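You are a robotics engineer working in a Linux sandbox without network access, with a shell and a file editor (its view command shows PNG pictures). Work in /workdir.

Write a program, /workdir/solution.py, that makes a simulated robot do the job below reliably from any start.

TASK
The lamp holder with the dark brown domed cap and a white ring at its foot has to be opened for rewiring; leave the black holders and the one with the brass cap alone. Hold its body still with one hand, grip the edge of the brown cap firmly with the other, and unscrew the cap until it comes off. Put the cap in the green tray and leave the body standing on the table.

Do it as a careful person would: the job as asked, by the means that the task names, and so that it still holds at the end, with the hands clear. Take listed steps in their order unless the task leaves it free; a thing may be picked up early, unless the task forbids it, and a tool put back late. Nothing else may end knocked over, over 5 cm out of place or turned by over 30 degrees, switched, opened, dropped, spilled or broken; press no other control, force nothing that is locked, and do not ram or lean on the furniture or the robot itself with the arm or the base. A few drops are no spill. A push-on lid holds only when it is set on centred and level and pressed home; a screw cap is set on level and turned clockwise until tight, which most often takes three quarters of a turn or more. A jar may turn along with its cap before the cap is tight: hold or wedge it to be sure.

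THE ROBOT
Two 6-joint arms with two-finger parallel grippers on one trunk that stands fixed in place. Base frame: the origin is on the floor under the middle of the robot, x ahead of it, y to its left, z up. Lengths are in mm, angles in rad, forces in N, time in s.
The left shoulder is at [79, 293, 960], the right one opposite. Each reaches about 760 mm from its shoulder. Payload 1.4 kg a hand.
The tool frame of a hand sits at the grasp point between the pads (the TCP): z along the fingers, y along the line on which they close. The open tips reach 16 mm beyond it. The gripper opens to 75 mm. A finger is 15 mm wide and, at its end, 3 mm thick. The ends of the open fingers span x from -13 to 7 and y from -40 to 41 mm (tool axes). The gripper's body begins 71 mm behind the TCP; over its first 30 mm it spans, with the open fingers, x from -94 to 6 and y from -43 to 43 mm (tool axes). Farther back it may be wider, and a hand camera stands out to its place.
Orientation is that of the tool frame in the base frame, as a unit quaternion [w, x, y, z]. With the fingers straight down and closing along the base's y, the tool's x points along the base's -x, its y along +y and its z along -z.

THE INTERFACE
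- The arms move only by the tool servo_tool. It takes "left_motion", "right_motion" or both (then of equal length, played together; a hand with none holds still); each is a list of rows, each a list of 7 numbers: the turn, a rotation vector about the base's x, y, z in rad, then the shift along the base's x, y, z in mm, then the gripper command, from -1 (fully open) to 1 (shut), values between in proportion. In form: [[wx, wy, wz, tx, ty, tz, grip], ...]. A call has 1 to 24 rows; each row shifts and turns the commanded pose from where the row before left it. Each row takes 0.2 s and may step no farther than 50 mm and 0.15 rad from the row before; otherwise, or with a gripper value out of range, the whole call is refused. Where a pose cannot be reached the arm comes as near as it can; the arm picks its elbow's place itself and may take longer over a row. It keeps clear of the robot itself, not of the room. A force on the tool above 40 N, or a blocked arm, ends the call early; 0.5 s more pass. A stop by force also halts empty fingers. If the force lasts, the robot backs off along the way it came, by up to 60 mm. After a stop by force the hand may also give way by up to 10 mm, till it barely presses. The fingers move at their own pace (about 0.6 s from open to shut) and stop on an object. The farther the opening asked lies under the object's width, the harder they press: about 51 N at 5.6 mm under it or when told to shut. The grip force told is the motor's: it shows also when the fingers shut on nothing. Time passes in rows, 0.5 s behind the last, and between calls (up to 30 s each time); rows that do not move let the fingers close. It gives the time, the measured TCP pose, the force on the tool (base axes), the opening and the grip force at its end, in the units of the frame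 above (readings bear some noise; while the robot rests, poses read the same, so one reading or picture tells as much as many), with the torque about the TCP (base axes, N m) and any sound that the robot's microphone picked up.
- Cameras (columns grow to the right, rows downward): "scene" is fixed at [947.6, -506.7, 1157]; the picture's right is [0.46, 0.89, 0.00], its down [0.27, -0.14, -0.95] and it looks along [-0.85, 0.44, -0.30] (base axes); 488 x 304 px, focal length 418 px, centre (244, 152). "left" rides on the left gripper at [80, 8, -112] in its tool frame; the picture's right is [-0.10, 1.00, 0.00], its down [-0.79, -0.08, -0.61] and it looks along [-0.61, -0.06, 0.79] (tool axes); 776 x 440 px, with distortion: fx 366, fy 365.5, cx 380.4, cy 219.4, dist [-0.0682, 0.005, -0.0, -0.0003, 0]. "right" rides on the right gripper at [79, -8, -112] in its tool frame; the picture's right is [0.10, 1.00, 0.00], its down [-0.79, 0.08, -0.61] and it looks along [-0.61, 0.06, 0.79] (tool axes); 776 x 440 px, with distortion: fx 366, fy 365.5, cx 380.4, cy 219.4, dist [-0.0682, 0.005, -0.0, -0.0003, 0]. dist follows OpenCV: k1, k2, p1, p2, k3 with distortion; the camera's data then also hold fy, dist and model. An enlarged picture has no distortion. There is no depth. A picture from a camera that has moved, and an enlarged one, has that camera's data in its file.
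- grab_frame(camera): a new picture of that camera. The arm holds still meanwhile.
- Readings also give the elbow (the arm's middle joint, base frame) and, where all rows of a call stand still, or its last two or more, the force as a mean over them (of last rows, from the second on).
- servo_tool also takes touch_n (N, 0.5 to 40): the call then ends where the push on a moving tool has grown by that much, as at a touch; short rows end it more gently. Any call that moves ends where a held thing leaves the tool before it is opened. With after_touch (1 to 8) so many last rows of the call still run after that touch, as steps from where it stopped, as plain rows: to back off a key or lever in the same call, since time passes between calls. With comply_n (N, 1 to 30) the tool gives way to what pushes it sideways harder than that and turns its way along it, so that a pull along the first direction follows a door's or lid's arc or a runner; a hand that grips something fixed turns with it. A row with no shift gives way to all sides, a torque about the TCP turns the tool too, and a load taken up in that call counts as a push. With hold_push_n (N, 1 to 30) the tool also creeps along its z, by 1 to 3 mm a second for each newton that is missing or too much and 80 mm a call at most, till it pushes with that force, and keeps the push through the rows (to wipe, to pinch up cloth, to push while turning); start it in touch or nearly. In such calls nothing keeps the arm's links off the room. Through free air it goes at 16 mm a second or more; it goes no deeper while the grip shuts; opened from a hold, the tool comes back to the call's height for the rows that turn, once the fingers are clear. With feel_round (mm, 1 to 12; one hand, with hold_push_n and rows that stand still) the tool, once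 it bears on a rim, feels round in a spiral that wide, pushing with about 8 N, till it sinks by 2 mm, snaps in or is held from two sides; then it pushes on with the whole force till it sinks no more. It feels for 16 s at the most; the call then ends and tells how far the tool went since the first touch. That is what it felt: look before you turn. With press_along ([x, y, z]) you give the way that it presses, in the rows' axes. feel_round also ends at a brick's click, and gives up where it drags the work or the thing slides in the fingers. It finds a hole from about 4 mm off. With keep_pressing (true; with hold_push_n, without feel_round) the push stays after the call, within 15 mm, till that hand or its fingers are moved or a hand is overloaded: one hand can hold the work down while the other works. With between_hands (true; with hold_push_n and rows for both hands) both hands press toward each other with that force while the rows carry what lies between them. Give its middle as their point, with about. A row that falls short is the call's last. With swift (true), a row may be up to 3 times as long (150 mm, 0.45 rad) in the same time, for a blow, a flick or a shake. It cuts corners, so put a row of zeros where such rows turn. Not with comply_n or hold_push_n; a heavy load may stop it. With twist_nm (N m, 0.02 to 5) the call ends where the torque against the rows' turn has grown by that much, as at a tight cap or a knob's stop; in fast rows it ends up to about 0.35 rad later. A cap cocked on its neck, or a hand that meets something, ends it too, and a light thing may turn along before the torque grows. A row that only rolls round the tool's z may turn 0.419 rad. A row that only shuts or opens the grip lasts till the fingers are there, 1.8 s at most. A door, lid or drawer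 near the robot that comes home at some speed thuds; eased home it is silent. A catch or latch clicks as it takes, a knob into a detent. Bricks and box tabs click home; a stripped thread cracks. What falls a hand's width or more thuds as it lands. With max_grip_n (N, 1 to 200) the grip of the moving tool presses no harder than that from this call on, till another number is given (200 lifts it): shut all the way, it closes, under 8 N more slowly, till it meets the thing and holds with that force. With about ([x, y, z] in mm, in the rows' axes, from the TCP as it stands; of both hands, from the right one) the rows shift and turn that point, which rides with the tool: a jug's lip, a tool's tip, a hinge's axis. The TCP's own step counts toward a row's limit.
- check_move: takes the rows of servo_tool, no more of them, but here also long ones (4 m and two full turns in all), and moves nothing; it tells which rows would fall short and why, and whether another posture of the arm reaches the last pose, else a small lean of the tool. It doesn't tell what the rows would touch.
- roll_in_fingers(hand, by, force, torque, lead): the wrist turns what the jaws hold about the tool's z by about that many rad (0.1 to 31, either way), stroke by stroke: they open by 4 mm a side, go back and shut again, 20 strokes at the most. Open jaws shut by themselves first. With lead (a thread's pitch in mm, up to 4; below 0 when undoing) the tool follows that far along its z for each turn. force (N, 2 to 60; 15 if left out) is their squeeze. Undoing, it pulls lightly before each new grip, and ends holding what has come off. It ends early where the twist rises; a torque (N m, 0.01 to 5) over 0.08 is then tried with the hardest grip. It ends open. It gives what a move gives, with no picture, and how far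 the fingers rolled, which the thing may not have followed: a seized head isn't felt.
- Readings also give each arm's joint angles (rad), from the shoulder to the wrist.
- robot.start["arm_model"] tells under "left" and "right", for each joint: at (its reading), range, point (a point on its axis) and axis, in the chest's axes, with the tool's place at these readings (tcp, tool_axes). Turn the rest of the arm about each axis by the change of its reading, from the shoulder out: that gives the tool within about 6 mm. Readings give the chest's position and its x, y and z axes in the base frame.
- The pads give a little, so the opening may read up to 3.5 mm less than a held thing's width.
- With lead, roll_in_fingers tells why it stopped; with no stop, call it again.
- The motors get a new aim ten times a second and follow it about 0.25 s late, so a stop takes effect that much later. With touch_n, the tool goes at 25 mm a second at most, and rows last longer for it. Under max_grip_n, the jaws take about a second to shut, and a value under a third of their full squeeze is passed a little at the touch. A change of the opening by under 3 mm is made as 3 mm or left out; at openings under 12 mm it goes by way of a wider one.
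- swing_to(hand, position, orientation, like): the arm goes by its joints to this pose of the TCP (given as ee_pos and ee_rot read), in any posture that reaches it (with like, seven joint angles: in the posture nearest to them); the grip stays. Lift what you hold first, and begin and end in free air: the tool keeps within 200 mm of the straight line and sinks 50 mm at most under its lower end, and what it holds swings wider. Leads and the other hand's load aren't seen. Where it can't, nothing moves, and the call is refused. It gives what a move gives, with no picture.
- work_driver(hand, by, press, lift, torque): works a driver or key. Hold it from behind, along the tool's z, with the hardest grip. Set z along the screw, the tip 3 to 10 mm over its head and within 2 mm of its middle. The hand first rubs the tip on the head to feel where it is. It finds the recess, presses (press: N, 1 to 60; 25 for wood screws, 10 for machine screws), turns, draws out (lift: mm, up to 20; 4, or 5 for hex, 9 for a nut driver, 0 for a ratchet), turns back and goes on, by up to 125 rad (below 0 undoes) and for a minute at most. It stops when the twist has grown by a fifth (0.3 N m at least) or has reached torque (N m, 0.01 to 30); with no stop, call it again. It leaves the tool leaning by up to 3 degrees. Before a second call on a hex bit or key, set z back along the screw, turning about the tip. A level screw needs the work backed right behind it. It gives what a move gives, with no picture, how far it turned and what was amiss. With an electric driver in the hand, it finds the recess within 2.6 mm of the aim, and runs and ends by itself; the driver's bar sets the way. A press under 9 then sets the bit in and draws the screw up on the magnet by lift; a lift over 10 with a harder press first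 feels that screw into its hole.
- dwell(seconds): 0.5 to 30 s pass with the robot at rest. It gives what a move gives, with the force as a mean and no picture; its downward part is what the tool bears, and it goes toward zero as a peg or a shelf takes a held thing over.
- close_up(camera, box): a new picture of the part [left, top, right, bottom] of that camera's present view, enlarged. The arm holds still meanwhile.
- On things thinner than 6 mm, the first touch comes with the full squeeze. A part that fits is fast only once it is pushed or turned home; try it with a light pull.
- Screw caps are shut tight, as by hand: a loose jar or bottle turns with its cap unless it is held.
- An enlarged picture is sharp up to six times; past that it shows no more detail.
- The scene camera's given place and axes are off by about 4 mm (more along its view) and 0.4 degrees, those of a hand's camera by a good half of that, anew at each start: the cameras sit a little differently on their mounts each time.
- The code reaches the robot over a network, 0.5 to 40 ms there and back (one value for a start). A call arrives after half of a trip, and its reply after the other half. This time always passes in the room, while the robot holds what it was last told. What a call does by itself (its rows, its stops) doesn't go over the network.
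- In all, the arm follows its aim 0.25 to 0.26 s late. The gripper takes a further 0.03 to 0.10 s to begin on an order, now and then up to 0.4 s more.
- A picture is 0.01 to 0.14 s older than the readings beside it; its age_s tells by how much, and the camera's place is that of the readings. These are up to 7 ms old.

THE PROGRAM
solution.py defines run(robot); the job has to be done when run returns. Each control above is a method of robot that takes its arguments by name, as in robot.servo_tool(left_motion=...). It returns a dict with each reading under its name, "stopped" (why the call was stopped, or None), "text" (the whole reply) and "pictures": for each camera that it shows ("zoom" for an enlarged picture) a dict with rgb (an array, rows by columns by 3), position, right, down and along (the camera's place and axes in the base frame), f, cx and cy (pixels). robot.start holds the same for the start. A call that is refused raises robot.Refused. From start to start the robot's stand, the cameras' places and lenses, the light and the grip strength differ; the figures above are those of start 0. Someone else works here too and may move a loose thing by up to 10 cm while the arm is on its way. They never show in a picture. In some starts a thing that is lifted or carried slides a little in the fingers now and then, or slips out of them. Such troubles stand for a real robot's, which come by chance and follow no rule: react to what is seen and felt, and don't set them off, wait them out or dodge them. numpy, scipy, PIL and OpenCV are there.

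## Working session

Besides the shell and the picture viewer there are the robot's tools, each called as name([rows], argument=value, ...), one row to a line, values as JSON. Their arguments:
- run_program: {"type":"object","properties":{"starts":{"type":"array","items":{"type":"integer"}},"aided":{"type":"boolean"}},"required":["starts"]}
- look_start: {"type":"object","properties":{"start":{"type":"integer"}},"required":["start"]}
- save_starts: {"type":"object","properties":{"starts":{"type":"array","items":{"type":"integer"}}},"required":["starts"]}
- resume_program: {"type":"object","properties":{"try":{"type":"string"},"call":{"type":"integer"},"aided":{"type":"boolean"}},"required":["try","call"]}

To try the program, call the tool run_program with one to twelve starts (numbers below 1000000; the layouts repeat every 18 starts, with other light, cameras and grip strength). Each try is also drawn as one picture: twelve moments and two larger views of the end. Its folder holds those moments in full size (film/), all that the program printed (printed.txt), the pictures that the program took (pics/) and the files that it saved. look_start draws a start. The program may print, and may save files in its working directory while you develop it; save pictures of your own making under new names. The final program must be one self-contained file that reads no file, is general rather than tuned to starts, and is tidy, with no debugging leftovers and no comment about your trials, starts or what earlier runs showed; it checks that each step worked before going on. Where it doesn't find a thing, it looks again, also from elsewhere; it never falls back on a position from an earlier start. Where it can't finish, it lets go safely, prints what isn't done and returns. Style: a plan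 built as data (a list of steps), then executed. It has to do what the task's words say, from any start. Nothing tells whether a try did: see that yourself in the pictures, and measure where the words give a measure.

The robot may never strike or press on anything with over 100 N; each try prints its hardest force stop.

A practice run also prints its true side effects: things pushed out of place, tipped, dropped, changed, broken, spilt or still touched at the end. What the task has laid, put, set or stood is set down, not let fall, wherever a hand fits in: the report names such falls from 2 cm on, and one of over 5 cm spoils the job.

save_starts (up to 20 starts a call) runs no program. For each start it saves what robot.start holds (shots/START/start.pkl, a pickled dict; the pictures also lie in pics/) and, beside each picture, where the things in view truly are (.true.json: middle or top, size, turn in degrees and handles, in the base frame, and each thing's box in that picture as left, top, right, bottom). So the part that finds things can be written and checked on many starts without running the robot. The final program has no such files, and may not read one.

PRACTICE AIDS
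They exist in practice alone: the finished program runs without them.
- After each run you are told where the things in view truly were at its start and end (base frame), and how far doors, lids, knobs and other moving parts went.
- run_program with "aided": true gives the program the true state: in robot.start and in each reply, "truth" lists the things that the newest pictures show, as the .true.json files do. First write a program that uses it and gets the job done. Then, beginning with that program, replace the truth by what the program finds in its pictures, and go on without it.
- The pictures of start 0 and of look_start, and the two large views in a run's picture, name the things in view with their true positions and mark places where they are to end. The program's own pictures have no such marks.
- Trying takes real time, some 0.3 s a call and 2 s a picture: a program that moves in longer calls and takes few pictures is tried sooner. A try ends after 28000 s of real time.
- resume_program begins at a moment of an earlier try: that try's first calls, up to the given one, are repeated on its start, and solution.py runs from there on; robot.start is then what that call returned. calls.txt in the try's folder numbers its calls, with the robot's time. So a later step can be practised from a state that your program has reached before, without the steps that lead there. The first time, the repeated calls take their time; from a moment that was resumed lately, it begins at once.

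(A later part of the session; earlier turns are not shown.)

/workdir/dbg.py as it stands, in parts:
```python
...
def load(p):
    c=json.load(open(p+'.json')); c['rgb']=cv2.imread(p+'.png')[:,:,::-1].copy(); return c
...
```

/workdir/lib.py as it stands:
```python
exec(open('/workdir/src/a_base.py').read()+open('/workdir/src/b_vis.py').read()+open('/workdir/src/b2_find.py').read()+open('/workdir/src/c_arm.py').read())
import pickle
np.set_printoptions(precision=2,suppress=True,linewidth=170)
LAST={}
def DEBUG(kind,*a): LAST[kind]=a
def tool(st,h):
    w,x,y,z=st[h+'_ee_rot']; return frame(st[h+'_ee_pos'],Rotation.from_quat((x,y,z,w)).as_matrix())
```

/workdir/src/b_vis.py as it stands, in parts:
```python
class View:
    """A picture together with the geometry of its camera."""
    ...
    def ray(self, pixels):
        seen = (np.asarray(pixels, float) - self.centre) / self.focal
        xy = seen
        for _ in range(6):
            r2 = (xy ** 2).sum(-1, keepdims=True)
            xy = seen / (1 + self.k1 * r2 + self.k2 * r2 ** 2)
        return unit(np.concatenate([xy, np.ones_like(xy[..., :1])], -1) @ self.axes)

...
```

View /workdir/pics/a.png

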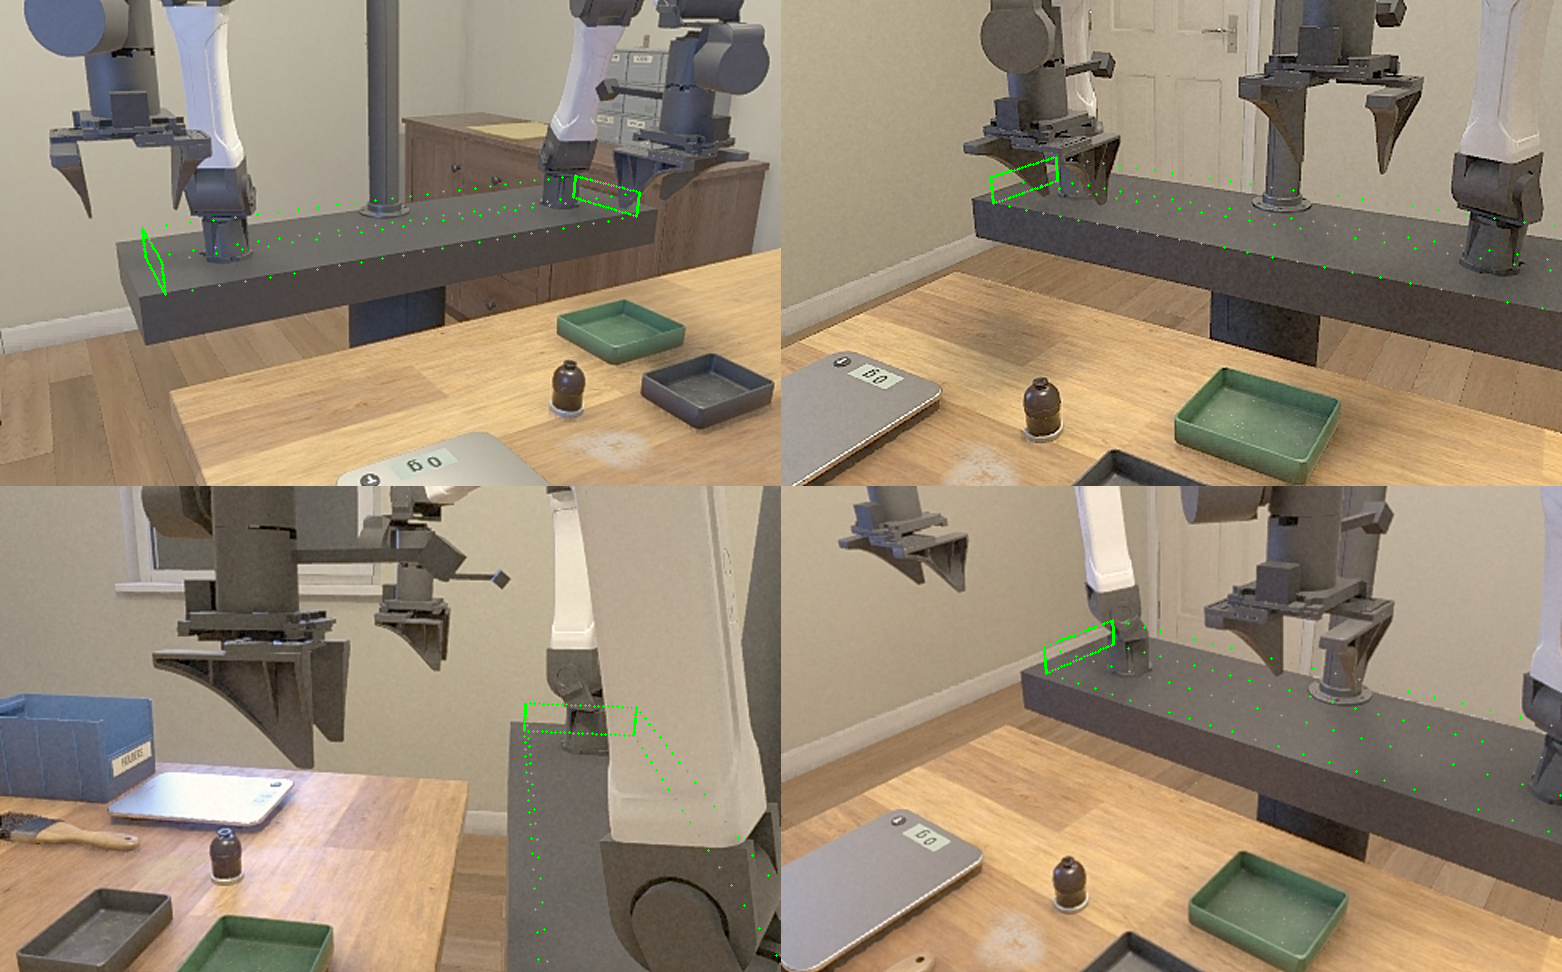

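```bash
cd /workdir && python - <<'EOF'
from lib import *
V={s:View(pickle.load(open(f'shots/{s}/start.pkl','rb'))['pictures']['scene']) for s in (0,3,9,7)}
def tri(obs):
    A=np.zeros((3,3));b=np.zeros(3)
    for s,p in obs.items():
        d=V[s].ray(np.array(p)/1.6); M=np.eye(3)-np.outer(d,d); A+=M; b+=M@V[s].position
    return np.linalg.solve(A,b)
print(tri({0:(141,297),3:(193,200),7:(241,187),9:(511,236)}),tri({0:(145,345),3:(195,236),7:(244,221)}))
EOF
for s in 0 2 3 5 6; do echo "== $s"; grep -B1 'TROUBLE' runs/013_start$s/trace.txt | grep -v '^--' | grep -v TROUBLE | cut -c1-150; grep 'bench' runs/013_start$s/trace.txt | head -1;  done; echo; grep -B14 'TROUBLE the holding' runs/013_start3/trace.txt | head -32 | cut -c1-150; grep -B2 'TROUBLE the holder' runs/013_start4/trace.txt | cut -c1-150
```

```text
[ 159.29 -428.09  855.74] [ 158.23 -431.29  794.87]
== 0
[20] left sees foot [ 385.  -138.1  796.7] moved [ 2.6  7.3 24.5] axis [-4.   3.8] lift 0.0 share 0.31
[32] left sees foot [ 390.4 -157.2  795.7] moved [  4.3 -11.8  23.9] axis [-3.7  2.9] lift 0.0 share 0.26
[49] left sees foot [ 382.7 -138.   796.7] moved [ 1.8  9.2 24.4] axis [-4.2  2.8] lift 0.0 share 0.31
[61] left sees foot [ 383.8 -139.9  796.6] moved [ 1.   7.2 24.7] axis [-4.1  3.8] lift 0.0 share 0.32
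[71] tip in holder [ 1.7  5.1 19.6]
[6] bench (380, -130, -85) merit (np.float64(30.752171311667418), np.float32(36.0))
== 2
[18] tip in holder [ 3.6  2.2 23.1]
[6] bench (400, -210, -85) merit (np.float64(29.325175182097936), np.float32(44.0))
== 3
[18] tip in holder [ 3.7  2.2 22.5]
[28] tip in holder [ 2.4  2.8 23. ]
[6] bench (380, -150, -85) merit (np.float64(30.006605526481515), np.float32(44.0))
== 5
[20] left sees foot [ 408.6 -195.3  783.3] moved [ 7.1  3.9 24. ] axis [-0.7 -2.8] lift 0.0 share 0.32
[32] left sees foot [ 411.5 -200.2  783.3] moved [ 6.5 -2.  24. ] axis [-1.3 -1.5] lift 0.0 share 0.32
[44] left sees foot [ 412.7 -197.8  782.9] moved [ 4.9 -0.6 23.5] axis [ 0.2 -2.9] lift 0.0 share 0.32
[56] left sees foot [ 418.  -198.1  784.6] moved [ 7.9 -1.1 24.9] axis [-0.8 -2.2] lift 0.0 share 0.37
[66] tip in holder [-1.6  7.1 17.7]
[6] bench (400, -200, -85) merit (np.float64(29.612304545668927), np.float32(38.3628))
== 6
[6] bench (380, -150, -85) merit (np.float64(30.69859019596982), np.float32(36.0))

[14] ring 1.23 0.41 cap 1.21 0.32
   #54 r t58 tip [ 378.9 -152.6  826.1] err [-0.   0.5 -1.4] 0.2deg F [0.6, 0.1, 2.1] M [0.05, 0.07, -0.04] op 55.0
[15] right sees foot [ 380.5 -155.8  758.2] moved [0.3 1.2 1.7] axis [-5.1 -1.5] lift 0.0 share 0.66
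   #56 r t60 tip [ 377.9 -153.3  794.2] err [-1.3 -1.1 -0.1] 0.2deg F [0.0, 0.0, 1.8] M [-0.09, 0.09, 0.01] op 55.0
[16] right sees foot [ 380.  -153.7  757.7] moved [-0.5  2.1 -0.5] axis [-5.1 -3.4] lift 0.0 share 0.66
   #58 r t61 tip [ 377.7 -150.8  776.5] err [-0.9 -0.4 -0.3] 0.4deg F [-2.7, 1.3, 2.4] M [-0.09, 0.1, -0.06] op 55.0
[17] right sees foot [ 380.1 -152.8  757.9] moved [0.2 0.9 0.1] axis [-5.7 -4.7] lift 0.0 share 0.65
   #60 r t62 tip [ 379.2 -150.6  781. ] err [ 0.5 -0.8  3.9] 0.6deg F [2.2, -2.8, 6.1] M [-0.85, 0.28, 0.17] op 55.0
   #61 r t62 tip [ 379.1 -150.   780.6] err [ 0.4 -0.3  3.6] 0.6deg F [-2.6, 0.2, 6.4] M [-0.51, 0.21, 0.04] op 55.0
   #62 r t63 tip [ 379.4 -149.7  780.5] err [0.7 0.1 3.5] 0.6deg F [-1.0, -1.2, 4.9] M [-0.64, 0.18, -0.01] op 55.0
   #63 r t64 tip [ 379.9 -150.1  780.4] err [ 0.5 -0.4  2.9] 0.4deg F [-3.3, -0.6, 7.5] M [-0.66, 0.14, 0.05] op 55.0
   #64 r t65 tip [ 380.1 -149.8  779.9] err [ 0.7 -0.1  5.4] 0.8deg F [-3.5, -2.7, 10.9] M [-0.92, 0.32, 0.17] op 55.0
[18] right sees foot [ 378.5 -149.7  758. ] moved [-1.6  3.1  0.2] axis [-4.5 -6.8] lift 0.0 share 0.68
[18] tip in holder [ 3.7  2.2 22.5]
[18] TROUBLE the holding fingers do not get down to the foot
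--
[24] ring 1.23 0.42 cap 1.21 0.32
   #88 r t98 tip [ 378.  -152.8  826.1] err [ 0.1 -0.1 -2.4] 0.4deg F [-0.4, 1.4, 1.6] M [-0.1, 0.07, 0.02] op 55.0
[25] right sees foot [ 379.4 -154.9  757.8] moved [0.7 1.4 0.4] axis [-4.  -2.5] lift 0.0 share 0.63
   #90 r t100 tip [ 378.5 -152.3  792.6] err [ 0.2 -0.8 -1.3] 0.5deg F [0.8, -0.6, 2.9] M [-0.06, 0.04, 0.03] op 55.0
[26] right sees foot [ 379.3 -152.9  757.5] moved [-0.1  2.  -0.3] axis [-4.3 -3.8] lift 0.0 share 0.66
   #92 r t100 tip [ 378.  -149.9  777.5] err [-0.1 -0.3  0.8] 0.4deg F [0.0, 0.3, 4.2] M [-0.46, 0.1, 0.09] op 55.0
[27] right sees foot [ 379.8 -152.3  757.6] moved [0.5 0.6 0.1] axis [-5.3 -5.1] lift 0.0 share 0.65
   #94 r t101 tip [ 378.9 -149.7  780.4] err [ 0.6 -0.5  3.5] 0.9deg F [0.8, -0.7, 5.3] M [-0.51, 0.21, 0.05] op 55.0
   #95 r t102 tip [ 378.4 -149.   780.2] err [0.1 0.2 3.3] 0.7deg F [-2.2, -2.5, 7.5] M [-0.68, 0.24, 0.02] op 55.0
   #96 r t103 tip [ 379.  -149.8  780.3] err [ 0.6 -0.6  3.4] 0.8deg F [-0.4, 0.4, 7.8] M [-0.82, 0.27, 0.01] op 55.0
   #97 r t104 tip [ 379.8 -149.9  779.9] err [ 0.8 -0.1  2.6] 0.5deg F [-1.3, -0.3, 6.8] M [-0.52, 0.18, 0.09] op 55.0
   #98 r t105 tip [ 379.7 -149.9  780.2] err [ 0.7 -0.1  6. ] 0.6deg F [-3.4, -1.4, 9.6] M [-1.1, 0.32, 0.06] op 55.0
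[28] right sees foot [ 378.7 -150.3  757.9] moved [-1.   2.   0.3] axis [-4.5 -7. ] lift 0.0 share 0.69
[28] tip in holder [ 2.4  2.8 23. ]
[28] TROUBLE the holding fingers do not get down to the foot
   #75 !! ['stops so far: 1, the hardest at 320 N']
[22] right sees foot [ 321.6 -192.6  764.9] moved [-2.1  1.7 -0. ] axis [ 3.3 -5.5] lift 0.0 share 0.47
[22] TROUBLE the holder is not where it was seen
```

```bash
cd /workdir && ls && cat build.sh && wc -l src/*.py && cat src/a_base.py src/b_vis.py
```

```text
__pycache__
build.sh
dbg.py
devlib.py
dump.py
exp1.py
exp2.py
fing.pkl
geo.py
kin.py
lib.py
mont.py
ov.py
pics
runs
shots
show.py
solution.py
src
start0
t1.py
t10.py
t11.py
t12.py
t13.py
t14.py
t15.py
t16.py
t17.py
t18.py
t2.py
t3.py
t4.py
t5.py
t6.py
t7.py
t8.py
t9.py
vis.py
#!/bin/bash
# build.sh FILE: debug build with FILE as the job
cd /workdir && cat src/a_base.py src/b_vis.py src/b2_find.py src/c_arm.py "$@" src/z_debug.py > solution.py && python -m py_compile solution.py
  103 src/a_base.py
  144 src/b2_find.py
  232 src/b_vis.py
  199 src/c_arm.py
  283 src/d_job.py
   49 src/z_debug.py
 1010 total
"""Unscrews the cap of the brown lamp holder and lays it in the green tray."""
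from collections import namedtuple
from contextlib import suppress

import cv2
import numpy as np
from scipy.optimize import least_squares
from scipy.spatial.transform import Rotation

UP = np.array([0.0, 0.0, 1.0])

# Outlines as (radius, height) from foot to top, and the circles that show as edges within them:
# (radius, height, 1 or -1 where the side toward the foot is the brighter or the darker one).
BODY = np.array([(18.0, 0.0), (18.0, 6.7), (16.3, 6.9), (16.3, 26.9), (17.1, 27.0), (17.1, 33.1)])
INSERT = np.array([(13.2, 33.2), (13.2, 35.5), (10.0, 35.6), (10.0, 38.3)])
CAP = np.array([(17.65, 0.0), (17.65, 2.1), (17.15, 2.4), (17.1, 4.7), (16.7, 7.7), (15.65, 10.7),
                (13.8, 13.7), (11.1, 16.1), (6.1, 18.1), (6.1, 20.2), (6.8, 20.3), (6.8, 23.7)])
BODY_CREASES = ((16.3, 6.9, 1),)
INSERT_CREASES = ((13.2, 33.3, -1),)
CAP_CREASES = ((4.8, 23.7, 0), (6.8, 23.7, 0))
CAP_SEAT = 33.3
TRAY = np.array([110.0, 130.0, 28.0])

# The corner of a fingertip on the camera's side, in the tool frame of shut fingers.
TIP = np.array([5.5, 0.0, 15.5])
# Edges of a finger's silhouette: from, to, and the way out of the finger.
FINGER_EDGES = np.array([
    [(4.4, 0.06, 15.5), (-4.6, 0.06, 15.5), (0, -1, 0)],
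    [(-7.1, 0.06, 13.8), (-20.0, 0.06, -1.2), (0, -1, 0)],
    [(5.5, 3.03, 13.9), (5.5, 6.3, -4.5), (0, 1, 0)],
    [(5.5, 1.0, 15.4), (5.5, 2.1, 15.4), (0.7, 0, 0.7)]])
# How far each joint trails its command through friction, in rad.
JOINT_LAG = np.array([0.0035, 0.012, 0.009, 0.009, 0.007, 0.006])


class Trouble(Exception):
    """A step did not have its effect."""


def unit(v):
    v = np.asarray(v, float)
    return v / np.maximum(np.linalg.norm(v, axis=-1, keepdims=True), 1e-9)


def turn(rotvec):
    return Rotation.from_rotvec(rotvec).as_matrix()


def rotvec(rotation):
    return Rotation.from_matrix(rotation).as_rotvec()


def heading(degrees):
    return np.array([np.cos(np.radians(degrees)), np.sin(np.radians(degrees)), 0.0])


def frame(position=(0, 0, 0), rotation=np.eye(3)):
    pose = np.eye(4)
    pose[:3, :3], pose[:3, 3] = rotation, position
    return pose


def place(pose, points):
    return np.asarray(points, float) @ pose[:3, :3].T + pose[:3, 3]


def standing(foot, axis):
    """The frame of a round thing from its foot and its axis."""
    cross = np.cross(UP, axis)
    return frame(foot, turn(unit(cross) * np.arctan2(np.linalg.norm(cross), axis[2])))


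def posture(azimuth, lean, tip=(0, 0, 0)):
    """A tool pose with level jaws and its fingertips at tip.

    The camera is on the side opposite to the azimuth; a lean above zero tips it up over the
    fingertips, one below zero tips it down behind them. Angles are in degrees.
    """
    rotation = turn(np.radians(azimuth) * UP) @ turn((0, np.radians(lean), 0)) @ np.diag([-1.0, 1, -1])
    return frame(np.asarray(tip, float) - rotation @ TIP, rotation)


def grasp(azimuth, lean, height, past):
    """A posture at a standing thing, its fingertips so high and so far past the axis."""
    return posture(azimuth, lean, height * UP - np.sign(lean) * past * heading(azimuth))


def raised(pose, height):
    return frame(height * UP) @ pose


def backed(pose, distance):
    """A tool pose drawn back along its fingers."""
    return pose @ frame(-distance * UP)


def tip_gap(pose, other):
    return np.linalg.norm(place(pose, TIP) - place(other, TIP))


def angle_gap(pose, other):
    return np.degrees(np.linalg.norm(rotvec(pose[:3, :3] @ other[:3, :3].T)))


class View:
    """A picture together with the geometry of its camera."""

    def __init__(self, picture, shift=(0, 0, 0)):
        self.rgb = np.asarray(picture["rgb"])
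        self.height, self.width = self.rgb.shape[:2]
        self.position = np.asarray(picture["position"], float) + shift
        u, _, vt = np.linalg.svd(np.array([picture[k] for k in ("right", "down", "along")], float))
        self.axes = u @ vt
        self.focal = np.array([picture["f"], picture.get("fy") or picture["f"]], float)
        self.centre = np.array([picture["cx"], picture["cy"]], float)
        dist = picture.get("dist")
        self.k1, self.k2 = (0.0, 0.0) if dist is None else dist[:2]
        self.tone = cv2.GaussianBlur(np.log(self.rgb.astype(np.float32) + 25), (0, 0), 0.7)
        self.grey = self.tone.mean(-1)

    def project(self, points):
        local = (np.asarray(points, float) - self.position) @ self.axes.T
        xy = local[..., :2] / np.maximum(local[..., 2:], 1e-3)
        r2 = np.minimum((xy ** 2).sum(-1, keepdims=True), 3.0)
        return xy * (1 + self.k1 * r2 + self.k2 * r2 ** 2) * self.focal + self.centre

    def ray(self, pixels):
        seen = (np.asarray(pixels, float) - self.centre) / self.focal
        xy = seen
        for _ in range(6):
            r2 = (xy ** 2).sum(-1, keepdims=True)
            xy = seen / (1 + self.k1 * r2 + self.k2 * r2 ** 2)
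        return unit(np.concatenate([xy, np.ones_like(xy[..., :1])], -1) @ self.axes)

    def inside(self, pixels, margin=2):
        return ((pixels > margin) & (pixels < (self.width - margin, self.height - margin))).all(-1)

    def scale(self, point):
        """Pixels per mm at a point."""
        return self.focal[0] / max((point - self.position) @ self.axes[2], 1.0)

    def sample(self, pixels, image=None):
        image = self.tone if image is None else image
        flat = np.asarray(pixels, np.float32).reshape(-1, 2) - 0.5
        count = len(flat)
        flat = np.resize(flat, (-(-count // 1024) * 1024, 2)).reshape(-1, 1024, 2)
        values = cv2.remap(image, flat, None, cv2.INTER_LINEAR, borderMode=cv2.BORDER_REPLICATE)
        return values.reshape(-1, *image.shape[2:])[:count].reshape(*pixels.shape[:-1], *image.shape[2:])


def holder_shape(lift):
    """Profile and creases of the holder with its cap so far up; None stands for no cap."""
    if lift is None:
        return np.vstack([BODY, INSERT]), BODY_CREASES + INSERT_CREASES
    rim = CAP_SEAT + max(lift, 0.0)
    neck = [INSERT[0], (INSERT[0, 0], rim - 0.05)]
    creases = BODY_CREASES + tuple((r, z + rim, sign) for r, z, sign in CAP_CREASES)
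    return np.vstack([BODY, neck, CAP + (0, rim)]), creases


def round_outline(eye, foot, axis, profile, creases):
    """Visible edges of a round thing: points, the way out across each, and the sign of the step."""
    towards = eye - foot
    eye_z = towards @ axis
    radial = towards - eye_z * axis
    eye_r = max(np.linalg.norm(radial), 1e-3)
    e1 = unit(radial + 1e-6 * np.cross(axis, (1, 0.3, 0)))
    axes = np.array([e1, np.cross(axis, e1), axis])
    step = np.diff(profile, axis=0)
    slope = np.arctan2(-step[:, 0], step[:, 1])
    rows = []

    def dark(r, z):
        return int(z > BODY[2, 1] and (r > INSERT[0, 0] or z > INSERT[-1, 1]))

    for k, (r, z) in enumerate(profile):
        low = slope[k - 1] if k else -np.pi / 2
        high = slope[k] if k < len(slope) else np.pi / 2
        if high > low:
            phi = np.linspace(-np.pi, np.pi, max(12, int(r * 6)), endpoint=False)
            lean = np.arctan((eye_r * np.cos(phi) - r) / (z - eye_z + 1e-6))
            keep = (lean >= low) & (lean <= high)
            rows += [(r, z, a, b, dark(r, z)) for a, b in zip(phi[keep], lean[keep])]
        length = np.linalg.norm(step[k]) if k < len(slope) else 0
        if length > 1.5:
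            count = int(length / 1.1)
            for r1, z1 in profile[k] + np.outer((np.arange(count) + 0.5) / count, step[k]):
                c = (r1 + np.tan(high) * (z1 - eye_z)) / eye_r
                if abs(c) < 1:
                    rows += [(r1, z1, s * np.arccos(c), high, dark(r1, z1)) for s in (1, -1)]
    for r, z, sign in creases:
        for phi in np.linspace(-np.pi, np.pi, int(r * 6), endpoint=False):
            lean = np.arctan((eye_r * np.cos(phi) - r) / (z - eye_z + 1e-6))
            if sign and eye_r * np.cos(phi) > r + 0.25 * eye_r:
                rows.append((r, z, phi, lean + np.pi * (lean > 0), sign))
            elif not sign and eye_z - z > 0.3 * eye_r:
                rows.append((r, z, phi, lean, 0))
    r, z, phi, lean, signs = np.array(rows).T
    points = np.stack([r * np.cos(phi), r * np.sin(phi), z], -1)
    across = np.stack([np.cos(lean) * np.cos(phi), np.cos(lean) * np.sin(phi), np.sin(lean)], -1)
    way = unit((eye_r, 0, eye_z) - points)
    path = points[:, None] + way[:, None] * np.arange(1.0, 70, 1.0)[:, None]
    solid = np.interp(path[..., 2], profile[:, 1], profile[:, 0], left=0, right=0)
    seen = (np.hypot(path[..., 0], path[..., 1]) > solid - 0.12).all(1)
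    return foot + points[seen] @ axes, across[seen] @ axes, signs[seen]


def find_edges(view, pixels, normals, signs, reach):
    """Offset along each normal of the best edge within reach, and its strength."""
    steps = np.arange(-np.ceil(reach) - 1, np.ceil(reach) + 1.1, 0.5)
    along = np.stack([-normals[:, 1], normals[:, 0]], -1)
    line = pixels[:, None] + normals[:, None] * steps[:, None]
    tone = np.mean([view.sample(line + along[:, None] * s) for s in (-2.0, -1.0, 0.0, 1.0, 2.0)], 0)
    change = tone[:, 4:] - tone[:, :-4]
    steps = steps[2:-2]
    strength = np.sqrt((change ** 2).mean(-1))
    strength = np.where(change.mean(-1) * signs[:, None] < 0, 0.35 * strength, strength)
    peak = np.zeros_like(strength, bool)
    peak[:, 1:-1] = (strength[:, 1:-1] >= strength[:, :-2]) & (strength[:, 1:-1] >= strength[:, 2:])
    merit = np.where(peak, np.sqrt(strength) * np.exp(-0.5 * (steps / (0.8 * reach)) ** 2), 0)
    best = merit.argmax(1).clip(1, len(steps) - 2)
    rows = np.arange(len(pixels))
    a, b, c = (strength[rows, best + k] for k in (-1, 0, 1))
    fine = 0.25 * (a - c) / np.minimum(a - 2 * b + c, -1e-6)
    return steps[best] + fine.clip(-0.3, 0.3), np.where(merit[rows, best] > 0, b, 0)


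def image_normals(view, points, across):
    pixels = view.project(points)
    tangent = np.cross(across, points - view.position)
    along = unit(view.project(points + 0.1 * unit(tangent)) - pixels)
    normals = np.stack([-along[:, 1], along[:, 0]], -1)
    outward = ((view.project(points + 0.1 * across) - pixels) * normals).sum(-1, keepdims=True)
    return pixels, normals * np.sign(outward)


def fit_edges(view, outline, prior, reaches):
    """Moves an outline onto the picture's edges.

    outline(x) gives points, directions and signs for the parameters x, and how each parameter
    moves each point; prior is (start, mean, sigma).
    Returns the parameters, their standard errors and the share of the outline that was found.
    """
    x, mean, sigma = (np.array(v, float) for v in prior)
    for reach in reaches:
        points, across, signs, motions = outline(x)
        scale = view.scale(points.mean(0))
        pixels, normals = image_normals(view, points, across)
        usable = view.inside(pixels, 4)
        if usable.sum() < 15:
            return x, sigma, 0.0
        points, pixels, normals, signs = points[usable], pixels[usable], normals[usable], signs[usable]
        offsets, strength = find_edges(view, pixels, normals, signs, max(reach * scale, 1.6))
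        moved = points + 0.01 * motions[:, usable]
        jacobian = ((view.project(moved) - pixels) * normals).sum(-1).T / 0.01
        trust = np.clip((strength - 0.02) / 0.2, 0, 1)
        noise = max(0.3 * reach * scale, 0.55)
        delta = np.zeros_like(x)
        for _ in range(5):
            residual = offsets - jacobian @ delta
            weight = trust / (1 + (residual / noise) ** 2) ** 2 / (2.5 * noise) ** 2
            information = (jacobian.T * weight) @ jacobian + np.diag(sigma ** -2)
            delta = np.linalg.solve(information, (jacobian.T * weight) @ offsets + (mean - x) / sigma ** 2)
        x = x + delta
    found = (np.abs(residual) < 2 * noise) & (strength > 0.05)
    DEBUG('fit', pixels, normals, offsets, found, points, residual / scale)
    return x, np.sqrt(np.diag(np.linalg.inv(information))), found.mean()


def search_outline(view, points, across, signs, shifts):
    """The one of these shifts that lays an outline best onto the picture's edges."""
    pixels, normals = image_normals(view, points, across)
    middle = points.mean(0)
    gap = max(1.0 * view.scale(middle), 1.2)
    soft = cv2.GaussianBlur(view.grey, (0, 0), 0.6 * gap)
    placed = view.project(points + shifts[:, None])
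    change = view.sample(placed + gap * normals, soft) - view.sample(placed - gap * normals, soft)
    merit = np.where(signs != 0, change * signs, 0.5 * np.abs(change)).clip(-0.15, 0.45)
    score = (merit * view.inside(placed)).mean(1)
    return shifts[score.argmax()], score.max()


def fit_holder(view, guess, lift, spread, lean_spread, lift_spread):
    """The holder near a guess: its frame, the lift of its cap, and the share of its outline that shows."""
    middle, leans = place(guess, 30 * UP), guess[:3, :2].T

    def pose(x):
        axis = turn(x[3:5] @ leans) @ guess[:3, 2]
        return middle + x[:3] - 30 * axis, axis

    def outline(x):
        foot, axis = pose(x)
        points, across, signs = round_outline(view.position, foot, axis, *holder_shape(None if lift is None else lift + x[5]))
        on_cap = ((points - foot) @ axis > CAP_SEAT - 0.05) & (lift is not None)
        motions = [*(np.tile(way, (len(points), 1)) for way in np.eye(3)),
                   *(np.cross(way, points - middle - x[:3]) for way in leans), np.outer(on_cap, axis)]
        return points, across, signs, np.array(motions)

    x = np.zeros(6)
    if spread > 2:
        sight = unit(middle - view.position)
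        right = unit(np.cross(view.axes[1], sight))
        basis = np.array([right, np.cross(sight, right), sight])
        for span, pitch, depth in ((spread, 1.5, np.linspace(-1, 1, 5) * min(spread, 24)),
                                   (2.0, 0.7, np.linspace(-1, 1, 7) * min(spread, 8))):
            side = np.arange(-span, span + 0.1, pitch)
            shifts = np.stack(np.meshgrid(side, side, depth), -1).reshape(-1, 3) @ basis
            x[:3] += search_outline(view, *(v[::2] for v in outline(x)[:3]), shifts)[0]
    sigma = [spread] * 3 + [np.radians(lean_spread)] * 2 + [max(lift_spread, 0.01)]
    x, error, share = fit_edges(view, outline, (x, np.zeros(6), sigma), (2.0, 1.5, 1.0, 0.7, 0.5, 0.4))
    return standing(*pose(x)), None if lift is None else max(lift + x[5], 0.0), share


def camera_shift(view, pose, opening):
    """Where a hand's camera truly sits against its given place, told by the fingertips (tool axes)."""
    steps = np.linspace(0, 1, 9)[:, None, None]
    start, end, out = FINGER_EDGES.transpose(1, 0, 2)
    along = unit(end - start)
    out = unit(out - (out * along).sum(-1, keepdims=True) * along)
    points = (start + steps * (end - start)).reshape(-1, 3) + (0, opening / 2, 0)
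    across = np.tile(out, (len(steps), 1))
    tangents = np.tile(along, (len(steps), 1))
    points, across, tangents = (np.vstack([v, v * (1, -1, 1)]) for v in (points, across, tangents))
    points, across, tangents = place(pose, points), across @ pose[:3, :3].T, tangents @ pose[:3, :3].T
    square = unit(np.cross(tangents, points - view.position))
    across = square * np.sign((square * across).sum(-1, keepdims=True))
    signs = np.ones(len(points))
    side = np.arange(-8, 8.1, 0.8)
    shifts = np.stack(np.meshgrid(side, side, (-5, 0, 5)), -1).reshape(-1, 3) @ view.axes
    start = search_outline(view, points, across, signs, shifts)[0]
    motions = np.tile(np.eye(3)[:, None], (1, len(points), 1))
    shift, _, share = fit_edges(view, lambda x: (points + x, across, signs, motions),
                                (start, np.zeros(3), np.full(3, 3.0)), (1.2, 0.8, 0.5, 0.4))
    return -shift @ pose[:3, :3], share
```

```bash
cd /workdir && cat src/b2_find.py src/c_arm.py
```

```text
def floor_grid(middle, reach, pitch):
    """Points of a level square about a middle."""
    side = np.arange(-reach, reach + 0.1, pitch)
    return middle + np.stack(np.meshgrid(side, side, (0.0,), indexing="ij"), -1)[:, :, 0]


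def shades(view, feet, offsets):
    """Brightness at offsets (toward the camera, across, up) from each foot; NaN outside the picture."""
    towards = unit((view.position - feet) * (1, 1, 0))
    axes = np.stack([towards, np.cross(UP, towards), np.broadcast_to(UP, feet.shape)], -2)
    pixels = view.project(feet[..., None, :] + np.asarray(offsets, float) @ axes)
    return np.where(view.inside(pixels), view.sample(pixels, view.grey), np.nan)


def darkness(view, feet, height):
    """How much darker than its surroundings a round thing of this height is at each of these feet."""
    levels = np.linspace(min(13, height / 2), height - 13, 3)
    inner = shades(view, feet, [(10 * (z < 30), side, z) for side in (-10, 0, 10) for z in levels])
    outer = shades(view, feet, [(0, side, z) for side in (-24, 24) for z in levels]
                   + [(a, side, z) for a, z in ((22, 0), (-19, height + 4)) for side in (-12, 12)])
    inner, outer = np.sort(inner, -1), np.sort(outer, -1)
    return np.nan_to_num(outer[..., 2] - inner[..., -2] + outer.mean(-1) - inner.mean(-1)) / 2


def dark_spots(view, feet, height, count=4):
    """The few places among these feet where a dark round thing most likely stands."""
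    feet = feet.reshape(-1, 3)
    feet = feet[view.inside(view.project(feet))]
    if not len(feet):
        return []
    score, pixels, spots = darkness(view, feet, height), view.project(feet + height / 2 * UP), []
    while len(spots) < count and score.max() > 0.35:
        best = score.argmax()
        spots.append(feet[best])
        DEBUG('spot', feet[best], score[best])
        score[np.linalg.norm(pixels - pixels[best], axis=1) < 30 * view.scale(feet[best])] = 0
    return spots


def true_range(view, foot, lift):
    """Slides a foot along its line of sight till the holder's outline has the size that shows."""
    middle = foot + 25 * UP - view.position
    right = unit(np.cross(view.axes[1], middle))
    basis = np.array([right, np.cross(unit(middle), right), middle])
    side = np.arange(-9, 9.1, 1.5)
    shifts = np.stack(np.meshgrid(side, side, np.linspace(-0.24, 0.24, 13)), -1).reshape(-1, 3) @ basis
    outline = round_outline(view.position, foot, UP, *holder_shape(lift))
    return foot + search_outline(view, *(v[::2] for v in outline), shifts)[0]


def colours(view, holder, radius, height, arc):
    """The middling log colour on the near side of a circle round the holder."""
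    eye = place(np.linalg.inv(holder), view.position)
    angles = np.arctan2(eye[1], eye[0]) + np.radians(np.linspace(-arc, arc, 15))
    circle = np.stack([radius * np.cos(angles), radius * np.sin(angles), np.full(15, height)], -1)
    return np.median(view.sample(view.project(place(holder, circle))), 0)


def bare_table(view, table, foot, cells):
    """Which cells show the table's colour or the holder that stands at this foot, and which show at all."""
    pixels = view.project(cells)
    red, green, blue = np.moveaxis(view.sample(pixels), -1, 0)
    bare = ((red - blue > 0.4 * (table[0] - table[2])) & (red > table[0] - 0.85)
            & (red - green > 0.25 * (table[0] - table[1])) & (red - green < table[0] - table[1] + 0.25))
    for height in range(0, 61, 10):
        middle = foot + height * UP
        bare |= np.linalg.norm(pixels - view.project(middle), axis=-1) < 27 * view.scale(middle)
    seen = view.inside(pixels)
    return bare & seen, seen


def green_outline(view):
    """Pixels along the outside of the largest green patch, without those at the picture's border or at a finger."""
    red, green, blue = np.moveaxis(cv2.GaussianBlur(view.tone, (0, 0), 1.0), -1, 0)
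    mask = cv2.morphologyEx(np.uint8((green - red > 0.06) & (green - blue > 0.08)), cv2.MORPH_OPEN, np.ones((3, 3)))
    joined = cv2.connectedComponents(cv2.dilate(mask, np.ones((9, 9))))[1] * mask
    sizes = np.bincount(joined.ravel(), minlength=2)[1:]
    if sizes.max() < 1500:
        raise Trouble("no green tray shows")
    patch = np.uint8(joined == 1 + sizes.argmax())
    pixels = np.vstack(cv2.findContours(patch, cv2.RETR_EXTERNAL, cv2.CHAIN_APPROX_NONE)[0])[:, 0]
    hull = cv2.convexHull(pixels)
    pixels = np.array([p for p in pixels[::3] + 0.0 if cv2.pointPolygonTest(hull, tuple(p), True) < 2]) + 0.5
    beyond = view.sample(pixels + 7 * unit(pixels - hull[:, 0].mean(0)))[:, 0]
    return pixels[view.inside(pixels, 3) & (beyond > np.percentile(red, 75) - 0.9)]


def fit_tray(view, level, level_spread):
    """The frame of the green tray, which stands on a table at about this level."""
    rays = view.ray(green_outline(view))
    rays = rays[rays[:, 2] < -0.1]
    if len(rays) < 25:
        raise Trouble("too little of the green tray shows")
    ranges = (level + TRAY[2] - view.position[2]) / rays[:, 2]
    (x, y), _, angle = cv2.minAreaRect(np.float32(view.position + ranges[:, None] * rays)[:, :2].copy())
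    box = np.array([(a, b, c) for a in (-0.5, 0.5) for b in (-0.5, 0.5) for c in (0, 1)]) * TRAY

    def misfit(p):
        corners = place(frame(p[:3], turn(p[3] * UP)), box) - view.position
        local = corners @ view.axes.T
        ring = corners[cv2.convexHull(np.float32(local[:, :2] / np.maximum(local[:, 2:], 1)), returnPoints=False)[:, 0]]
        outward = unit(np.cross(np.roll(ring, -1, 0), ring))
        return np.append((rays @ outward.T).max(1) * ranges / 5, (p[2] - level) / level_spread)

    best = min((least_squares(misfit, (x, y, level, np.radians(angle + side)), loss="cauchy", f_scale=0.5,
                              x_scale=(5, 5, 5, 0.1), diff_step=1e-4) for side in (0, 90)), key=lambda fit: fit.cost)
    share = np.mean(np.abs(best.fun) < 0.6)
    DEBUG('note', f'tray {best.x[:3]} yaw {np.degrees(best.x[3]):.0f} share {share:.2f} n {len(rays)}')
    DEBUG('tray', view.project(view.position + rays), np.abs(best.fun[:-1]) < 0.6, view.project(place(frame(best.x[:3], turn(best.x[3] * UP)), box)))
    if share < 0.6:
        raise Trouble("the green patch is not shaped like the tray")
    return frame(best.x[:3], turn(best.x[3] * UP))


def is_brown_holder(view, holder):
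    """Whether a thing of the holder's shape has a white ring at its foot and a dark, brownish cap."""
    ring = max((colours(view, holder, 17.8, z, 55) for z in (1.5, 3, 4.5, 6, 7.5)), key=lambda tone: tone[2])
    cap, table = colours(view, holder, 16, 42, 70), colours(view, holder, 32, 0, 100)
    DEBUG('note', f'ring {ring[2] - cap[2]:.2f} {ring[2] - ring[0] - table[2] + table[0]:.2f} cap {table[0] - cap[0]:.2f} {cap[0] - cap[2]:.2f}')
    white = ring[2] > cap[2] + 0.5 and ring[2] - ring[0] > table[2] - table[0] + 0.1
    return white and cap[0] < table[0] - 0.4 and cap[0] > cap[2] + 0.1


class TableMap:
    """How far each place on the table is from the nearest thing other than the holder."""

    PITCH = 4.0

    def __init__(self, views, foot):
        cells = floor_grid(np.array([400.0, -100.0, foot[2]]), 360, self.PITCH)
        around = floor_grid(foot, 80, 8.0)
        tones = np.vstack([view.sample(view.project(around))[view.inside(view.project(around))] for view in views])
        table = np.median(tones[tones[:, 0] > np.percentile(tones[:, 0], 80) - 0.6], 0)
        bare, seen = np.any([bare_table(view, table, foot, cells) for view in views], 0)
        taken = cv2.morphologyEx(np.uint8(seen & ~bare), cv2.MORPH_OPEN, np.ones((2, 2)))
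        self.corner = cells[0, 0, :2]
        self.room = cv2.distanceTransform(1 - taken, cv2.DIST_L2, 5) * self.PITCH
        DEBUG('data', self.room)

    def clearance(self, points):
        cells = np.rint((np.asarray(points)[:, :2] - self.corner) / self.PITCH).astype(int)
        return self.room[tuple(cells.clip(0, len(self.room) - 1).T)].min()

class Hand:
    """One arm with its gripper and its camera. All poses are in the terms of this arm's readings."""

    def __init__(self, robot, name, readings):
        self.robot, self.name, self.readings = robot, name, readings
        self.aim = self.pose
        self.grip = -1.0
        self.lead = np.array([-JOINT_LAG, JOINT_LAG])
        model = robot.start["arm_model"][name]
        moving = np.ptp(model["range"], axis=1) > 0
        self.moving = moving
        self.chain = [np.array(model[key], float)[moving] for key in ("at", "point", "axis")]
        self.tool = np.array(model["tcp"], float)
        self.base = self.chain[1][0] + robot.start["chest position"]
        self.lens = View(robot.start["pictures"][name])
        self.lens_pose = self.pose
        self.lens_shift = np.zeros(3)
        self.last_view = self.lens

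    @property
    def pose(self):
        w, x, y, z = self.readings[self.name + "_ee_rot"]
        return frame(self.readings[self.name + "_ee_pos"], Rotation.from_quat((x, y, z, w)).as_matrix())

    @property
    def opening(self):
        return self.readings[self.name + "_opening"]

    @property
    def tip(self):
        return place(self.pose, TIP)

    @property
    def holding(self):
        return self.grip > 0 and self.opening > 12

    def call(self, control, **arguments):
        reply = getattr(self.robot, control)(**arguments)
        self.readings.update(reply)
        return reply

    def jacobian(self, joints):
        """Turn and shift of the tool for each joint."""
        moved, points, axes = np.eye(4), [], []
        for angle, at, point, axis in zip(joints, *self.chain):
            points.append(place(moved, point))
            axes.append(moved[:3, :3] @ axis)
            rotation = turn(unit(axis) * (angle - at))
            moved = moved @ frame(point - rotation @ point, rotation)
        return np.hstack([axes, np.cross(axes, place(moved, self.tool) - points)]).T

    def joint_step(self, joints, start, end):
        weight = np.repeat([200.0, 1.0], 3)
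        jacobian = self.jacobian(joints) * weight[:, None]
        return np.linalg.solve(jacobian.T @ jacobian + 25 * np.eye(6), jacobian.T @ (row(start, end) * weight))

    def follow(self, aims, **options):
        """Sends the commanded pose through these poses."""
        rows = []
        for aim in aims:
            step = row(self.aim, aim)
            parts = int(max(np.linalg.norm(step[:3]) / 0.14, np.linalg.norm(step[3:]) / 45)) + 1
            rows += [[*map(float, step / parts), self.grip]] * parts
            self.aim = aim
        for first in range(0, len(rows), 24):
            reply = self.call("servo_tool", **{self.name + "_motion": rows[first:first + 24]}, **options)
            if reply["stopped"]:
                self.aim = self.pose
                raise Trouble(f"the {self.name} hand was stopped: {reply['stopped']}")

    def move(self, target, speed=25.0, free=True):
        """Takes the fingertips straight to a pose, leading each joint by as much as its friction holds back."""
        start = self.pose
        spin = rotvec(target[:3, :3] @ start[:3, :3].T)
        count = int(max(tip_gap(start, target) / speed, np.linalg.norm(spin) / min(0.012 * speed, 0.11))) + 1
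        joints = np.array(self.readings[self.name + "_joint angles"])[self.moving]
        owed, way, before, aims = np.zeros(6), np.zeros(6), start, []
        for share in np.arange(1, count + 1) / count:
            rotation = turn(share * spin) @ start[:3, :3]
            tip = (1 - share) * place(start, TIP) + share * place(target, TIP)
            pose = frame(tip - rotation @ TIP, rotation)
            step = self.joint_step(joints, before, pose)
            joints, owed, before = joints + step, owed + step, pose
            way = np.where(np.abs(owed) > 0.12 * JOINT_LAG + 0.0004, np.sign(owed), way)
            owed[way == np.sign(owed)] = 0
            lead = self.jacobian(joints) @ (self.lead[1] * (way > 0) + self.lead[0] * (way < 0))
            aims.append(frame(pose[:3, 3] + lead[3:], turn(lead[:3]) @ rotation))
        self.follow(aims)
        if free and tip_gap(self.pose, target) < 8:
            short = np.clip(self.joint_step(joints, self.pose, target), -0.5 * JOINT_LAG, 0.5 * JOINT_LAG)
            self.lead += 0.4 * short * np.array([way < 0, way > 0])
            self.lead = np.clip(self.lead, np.outer((-2, 0), JOINT_LAG), np.outer((0, 2), JOINT_LAG))
        DEBUG('move', self, target)
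        if free and tip_gap(self.pose, target) > 14:
            raise Trouble(f"the {self.name} hand does not get to its aim")

    def settle(self, target, speed=8.0, within=2.0):
        """Moves to a pose and corrects what the arm falls short of it."""
        for _ in range(3):
            self.move(target, speed)
            if tip_gap(self.pose, target) < within:
                break

    def touch_down(self, most):
        """Lowers the hand till the table stops it; tells whether it did."""
        start = self.pose
        for depth in np.arange(3.0, most + 6, 3.0):
            self.move(raised(start, -depth), 3.0, free=False)
            if place(self.pose, TIP)[2] - place(start, TIP)[2] + depth > 3.5:
                self.follow([self.pose])
                return True
        return False

    def set_opening(self, opening, force=200):
        """Opens or shuts the fingers while the arm rests."""
        self.grip = float(np.clip(1 - opening / 37.5, -1, 1))
        rest = self.pose
        for _ in range(6):
            before = self.opening
            self.follow([rest] * 2, max_grip_n=force)
            if abs(self.opening - opening) < 2 or abs(self.opening - before) < 0.3:
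                break

    def take(self, force, what):
        """Shuts the fingers on the holder or on one of its parts."""
        self.set_opening(0, force)
        self.check_hold(what)

    def check_hold(self, what):
        if not 20 < self.opening < 40:
            raise Trouble(f"the {self.name} hand does not hold {what}")

    def draw_back(self):
        """Opens the fingers and takes them off the work."""
        self.set_opening(max(self.opening, 52))
        self.move(backed(self.pose, 110), 12)

    def view(self, picture):
        return View(picture, self.pose[:3, :3] @ self.lens_shift)

    def look(self):
        return self.view(self.call("grab_frame", camera=self.name)["pictures"][self.name])

    def look_at(self, point, radius):
        """An enlarged view of a ball of space."""
        point = place(self.lens_pose @ np.linalg.inv(self.pose), point)
        size = np.array([self.lens.width, self.lens.height])
        half = size / 2 * np.clip(2 * radius * self.lens.scale(point) / size[1], 0.2, 1)
        middle = np.clip(self.lens.project(point), half, size - half)
        box = [int(v) for v in (*(middle - half), *(middle + half))]
        return self.view(self.call("close_up", camera=self.name, box=box)["pictures"]["zoom"])

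    def calibrate(self):
        """Finds the true place of the camera on the hand; tells whether the fingertips showed well enough."""
        self.lens_shift = np.zeros(3)
        view = self.look_at(place(self.pose, (0, 0, 8)), 0.3 * self.opening + 14)
        shift, share = camera_shift(view, self.pose, self.opening)
        DEBUG('note', f'{self.name} lens {shift} {share:.2f}')
        self.lens_shift = shift
        return share > 0.72

    def locate(self, guess, spread, lean_spread, lift=0.0, lift_spread=0.0):
        """The frame of the holder near a guess and the lift of its cap."""
        view = self.look_at(place(guess, 28 * UP), 36 + spread)
        DEBUG('data', view.position, guess, lift, spread, lean_spread, lift_spread)
        found, lift, share = fit_holder(view, guess, lift, spread, lean_spread, lift_spread)
        DEBUG('note', f'{self.name} sees foot {found[:3, 3]} moved {found[:3, 3] - guess[:3, 3]} axis {np.degrees(found[:2, 2])} lift {lift and round(lift, 2)} share {share:.2f}')
        if share < 0.5 or colours(view, found, 15, 28, 40).mean() > np.percentile(view.grey, 90) - 0.4:
            raise Trouble("the holder is not where it was seen")
        self.last_view = view
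        return found, lift

    def seek(self, view, feet, lift):
        """The frame of the brown holder if it stands at one of these feet in a wide view, else None."""
        height = holder_shape(lift)[0][-1, 1]
        for foot in dark_spots(view, feet, height):
            rough, _, share = fit_holder(view, frame(true_range(view, foot, lift)), lift, 12, 4, 0)
            DEBUG('note', f'candidate {rough[:3, 3]} share {share:.2f} dark {darkness(view, rough[:3, 3], height):.2f}')
            if share > 0.56:
                with suppress(Trouble):
                    found, _ = self.locate(rough, 20, 4, lift)
                    if lift is None or is_brown_holder(self.last_view, found):
                        return found
        return None

    def approach(self, holder, grip, way, stages, lift):
        """Nears a grip on the holder in stages of (distance, doubt), and looks anew at each."""
        for distance, spread in stages:
            target = frame(distance * way) @ holder @ grip
            self.settle(target, 25 if tip_gap(self.pose, target) > 70 else 9, 2 + distance / 25)
            holder, _ = self.locate(holder, spread, 4, lift)
        return holder


def row(start, end):
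    """Turn and shift from one pose to another."""
    return np.concatenate([rotvec(end[:3, :3] @ start[:3, :3].T), end[:3, 3] - start[:3, 3]])
```

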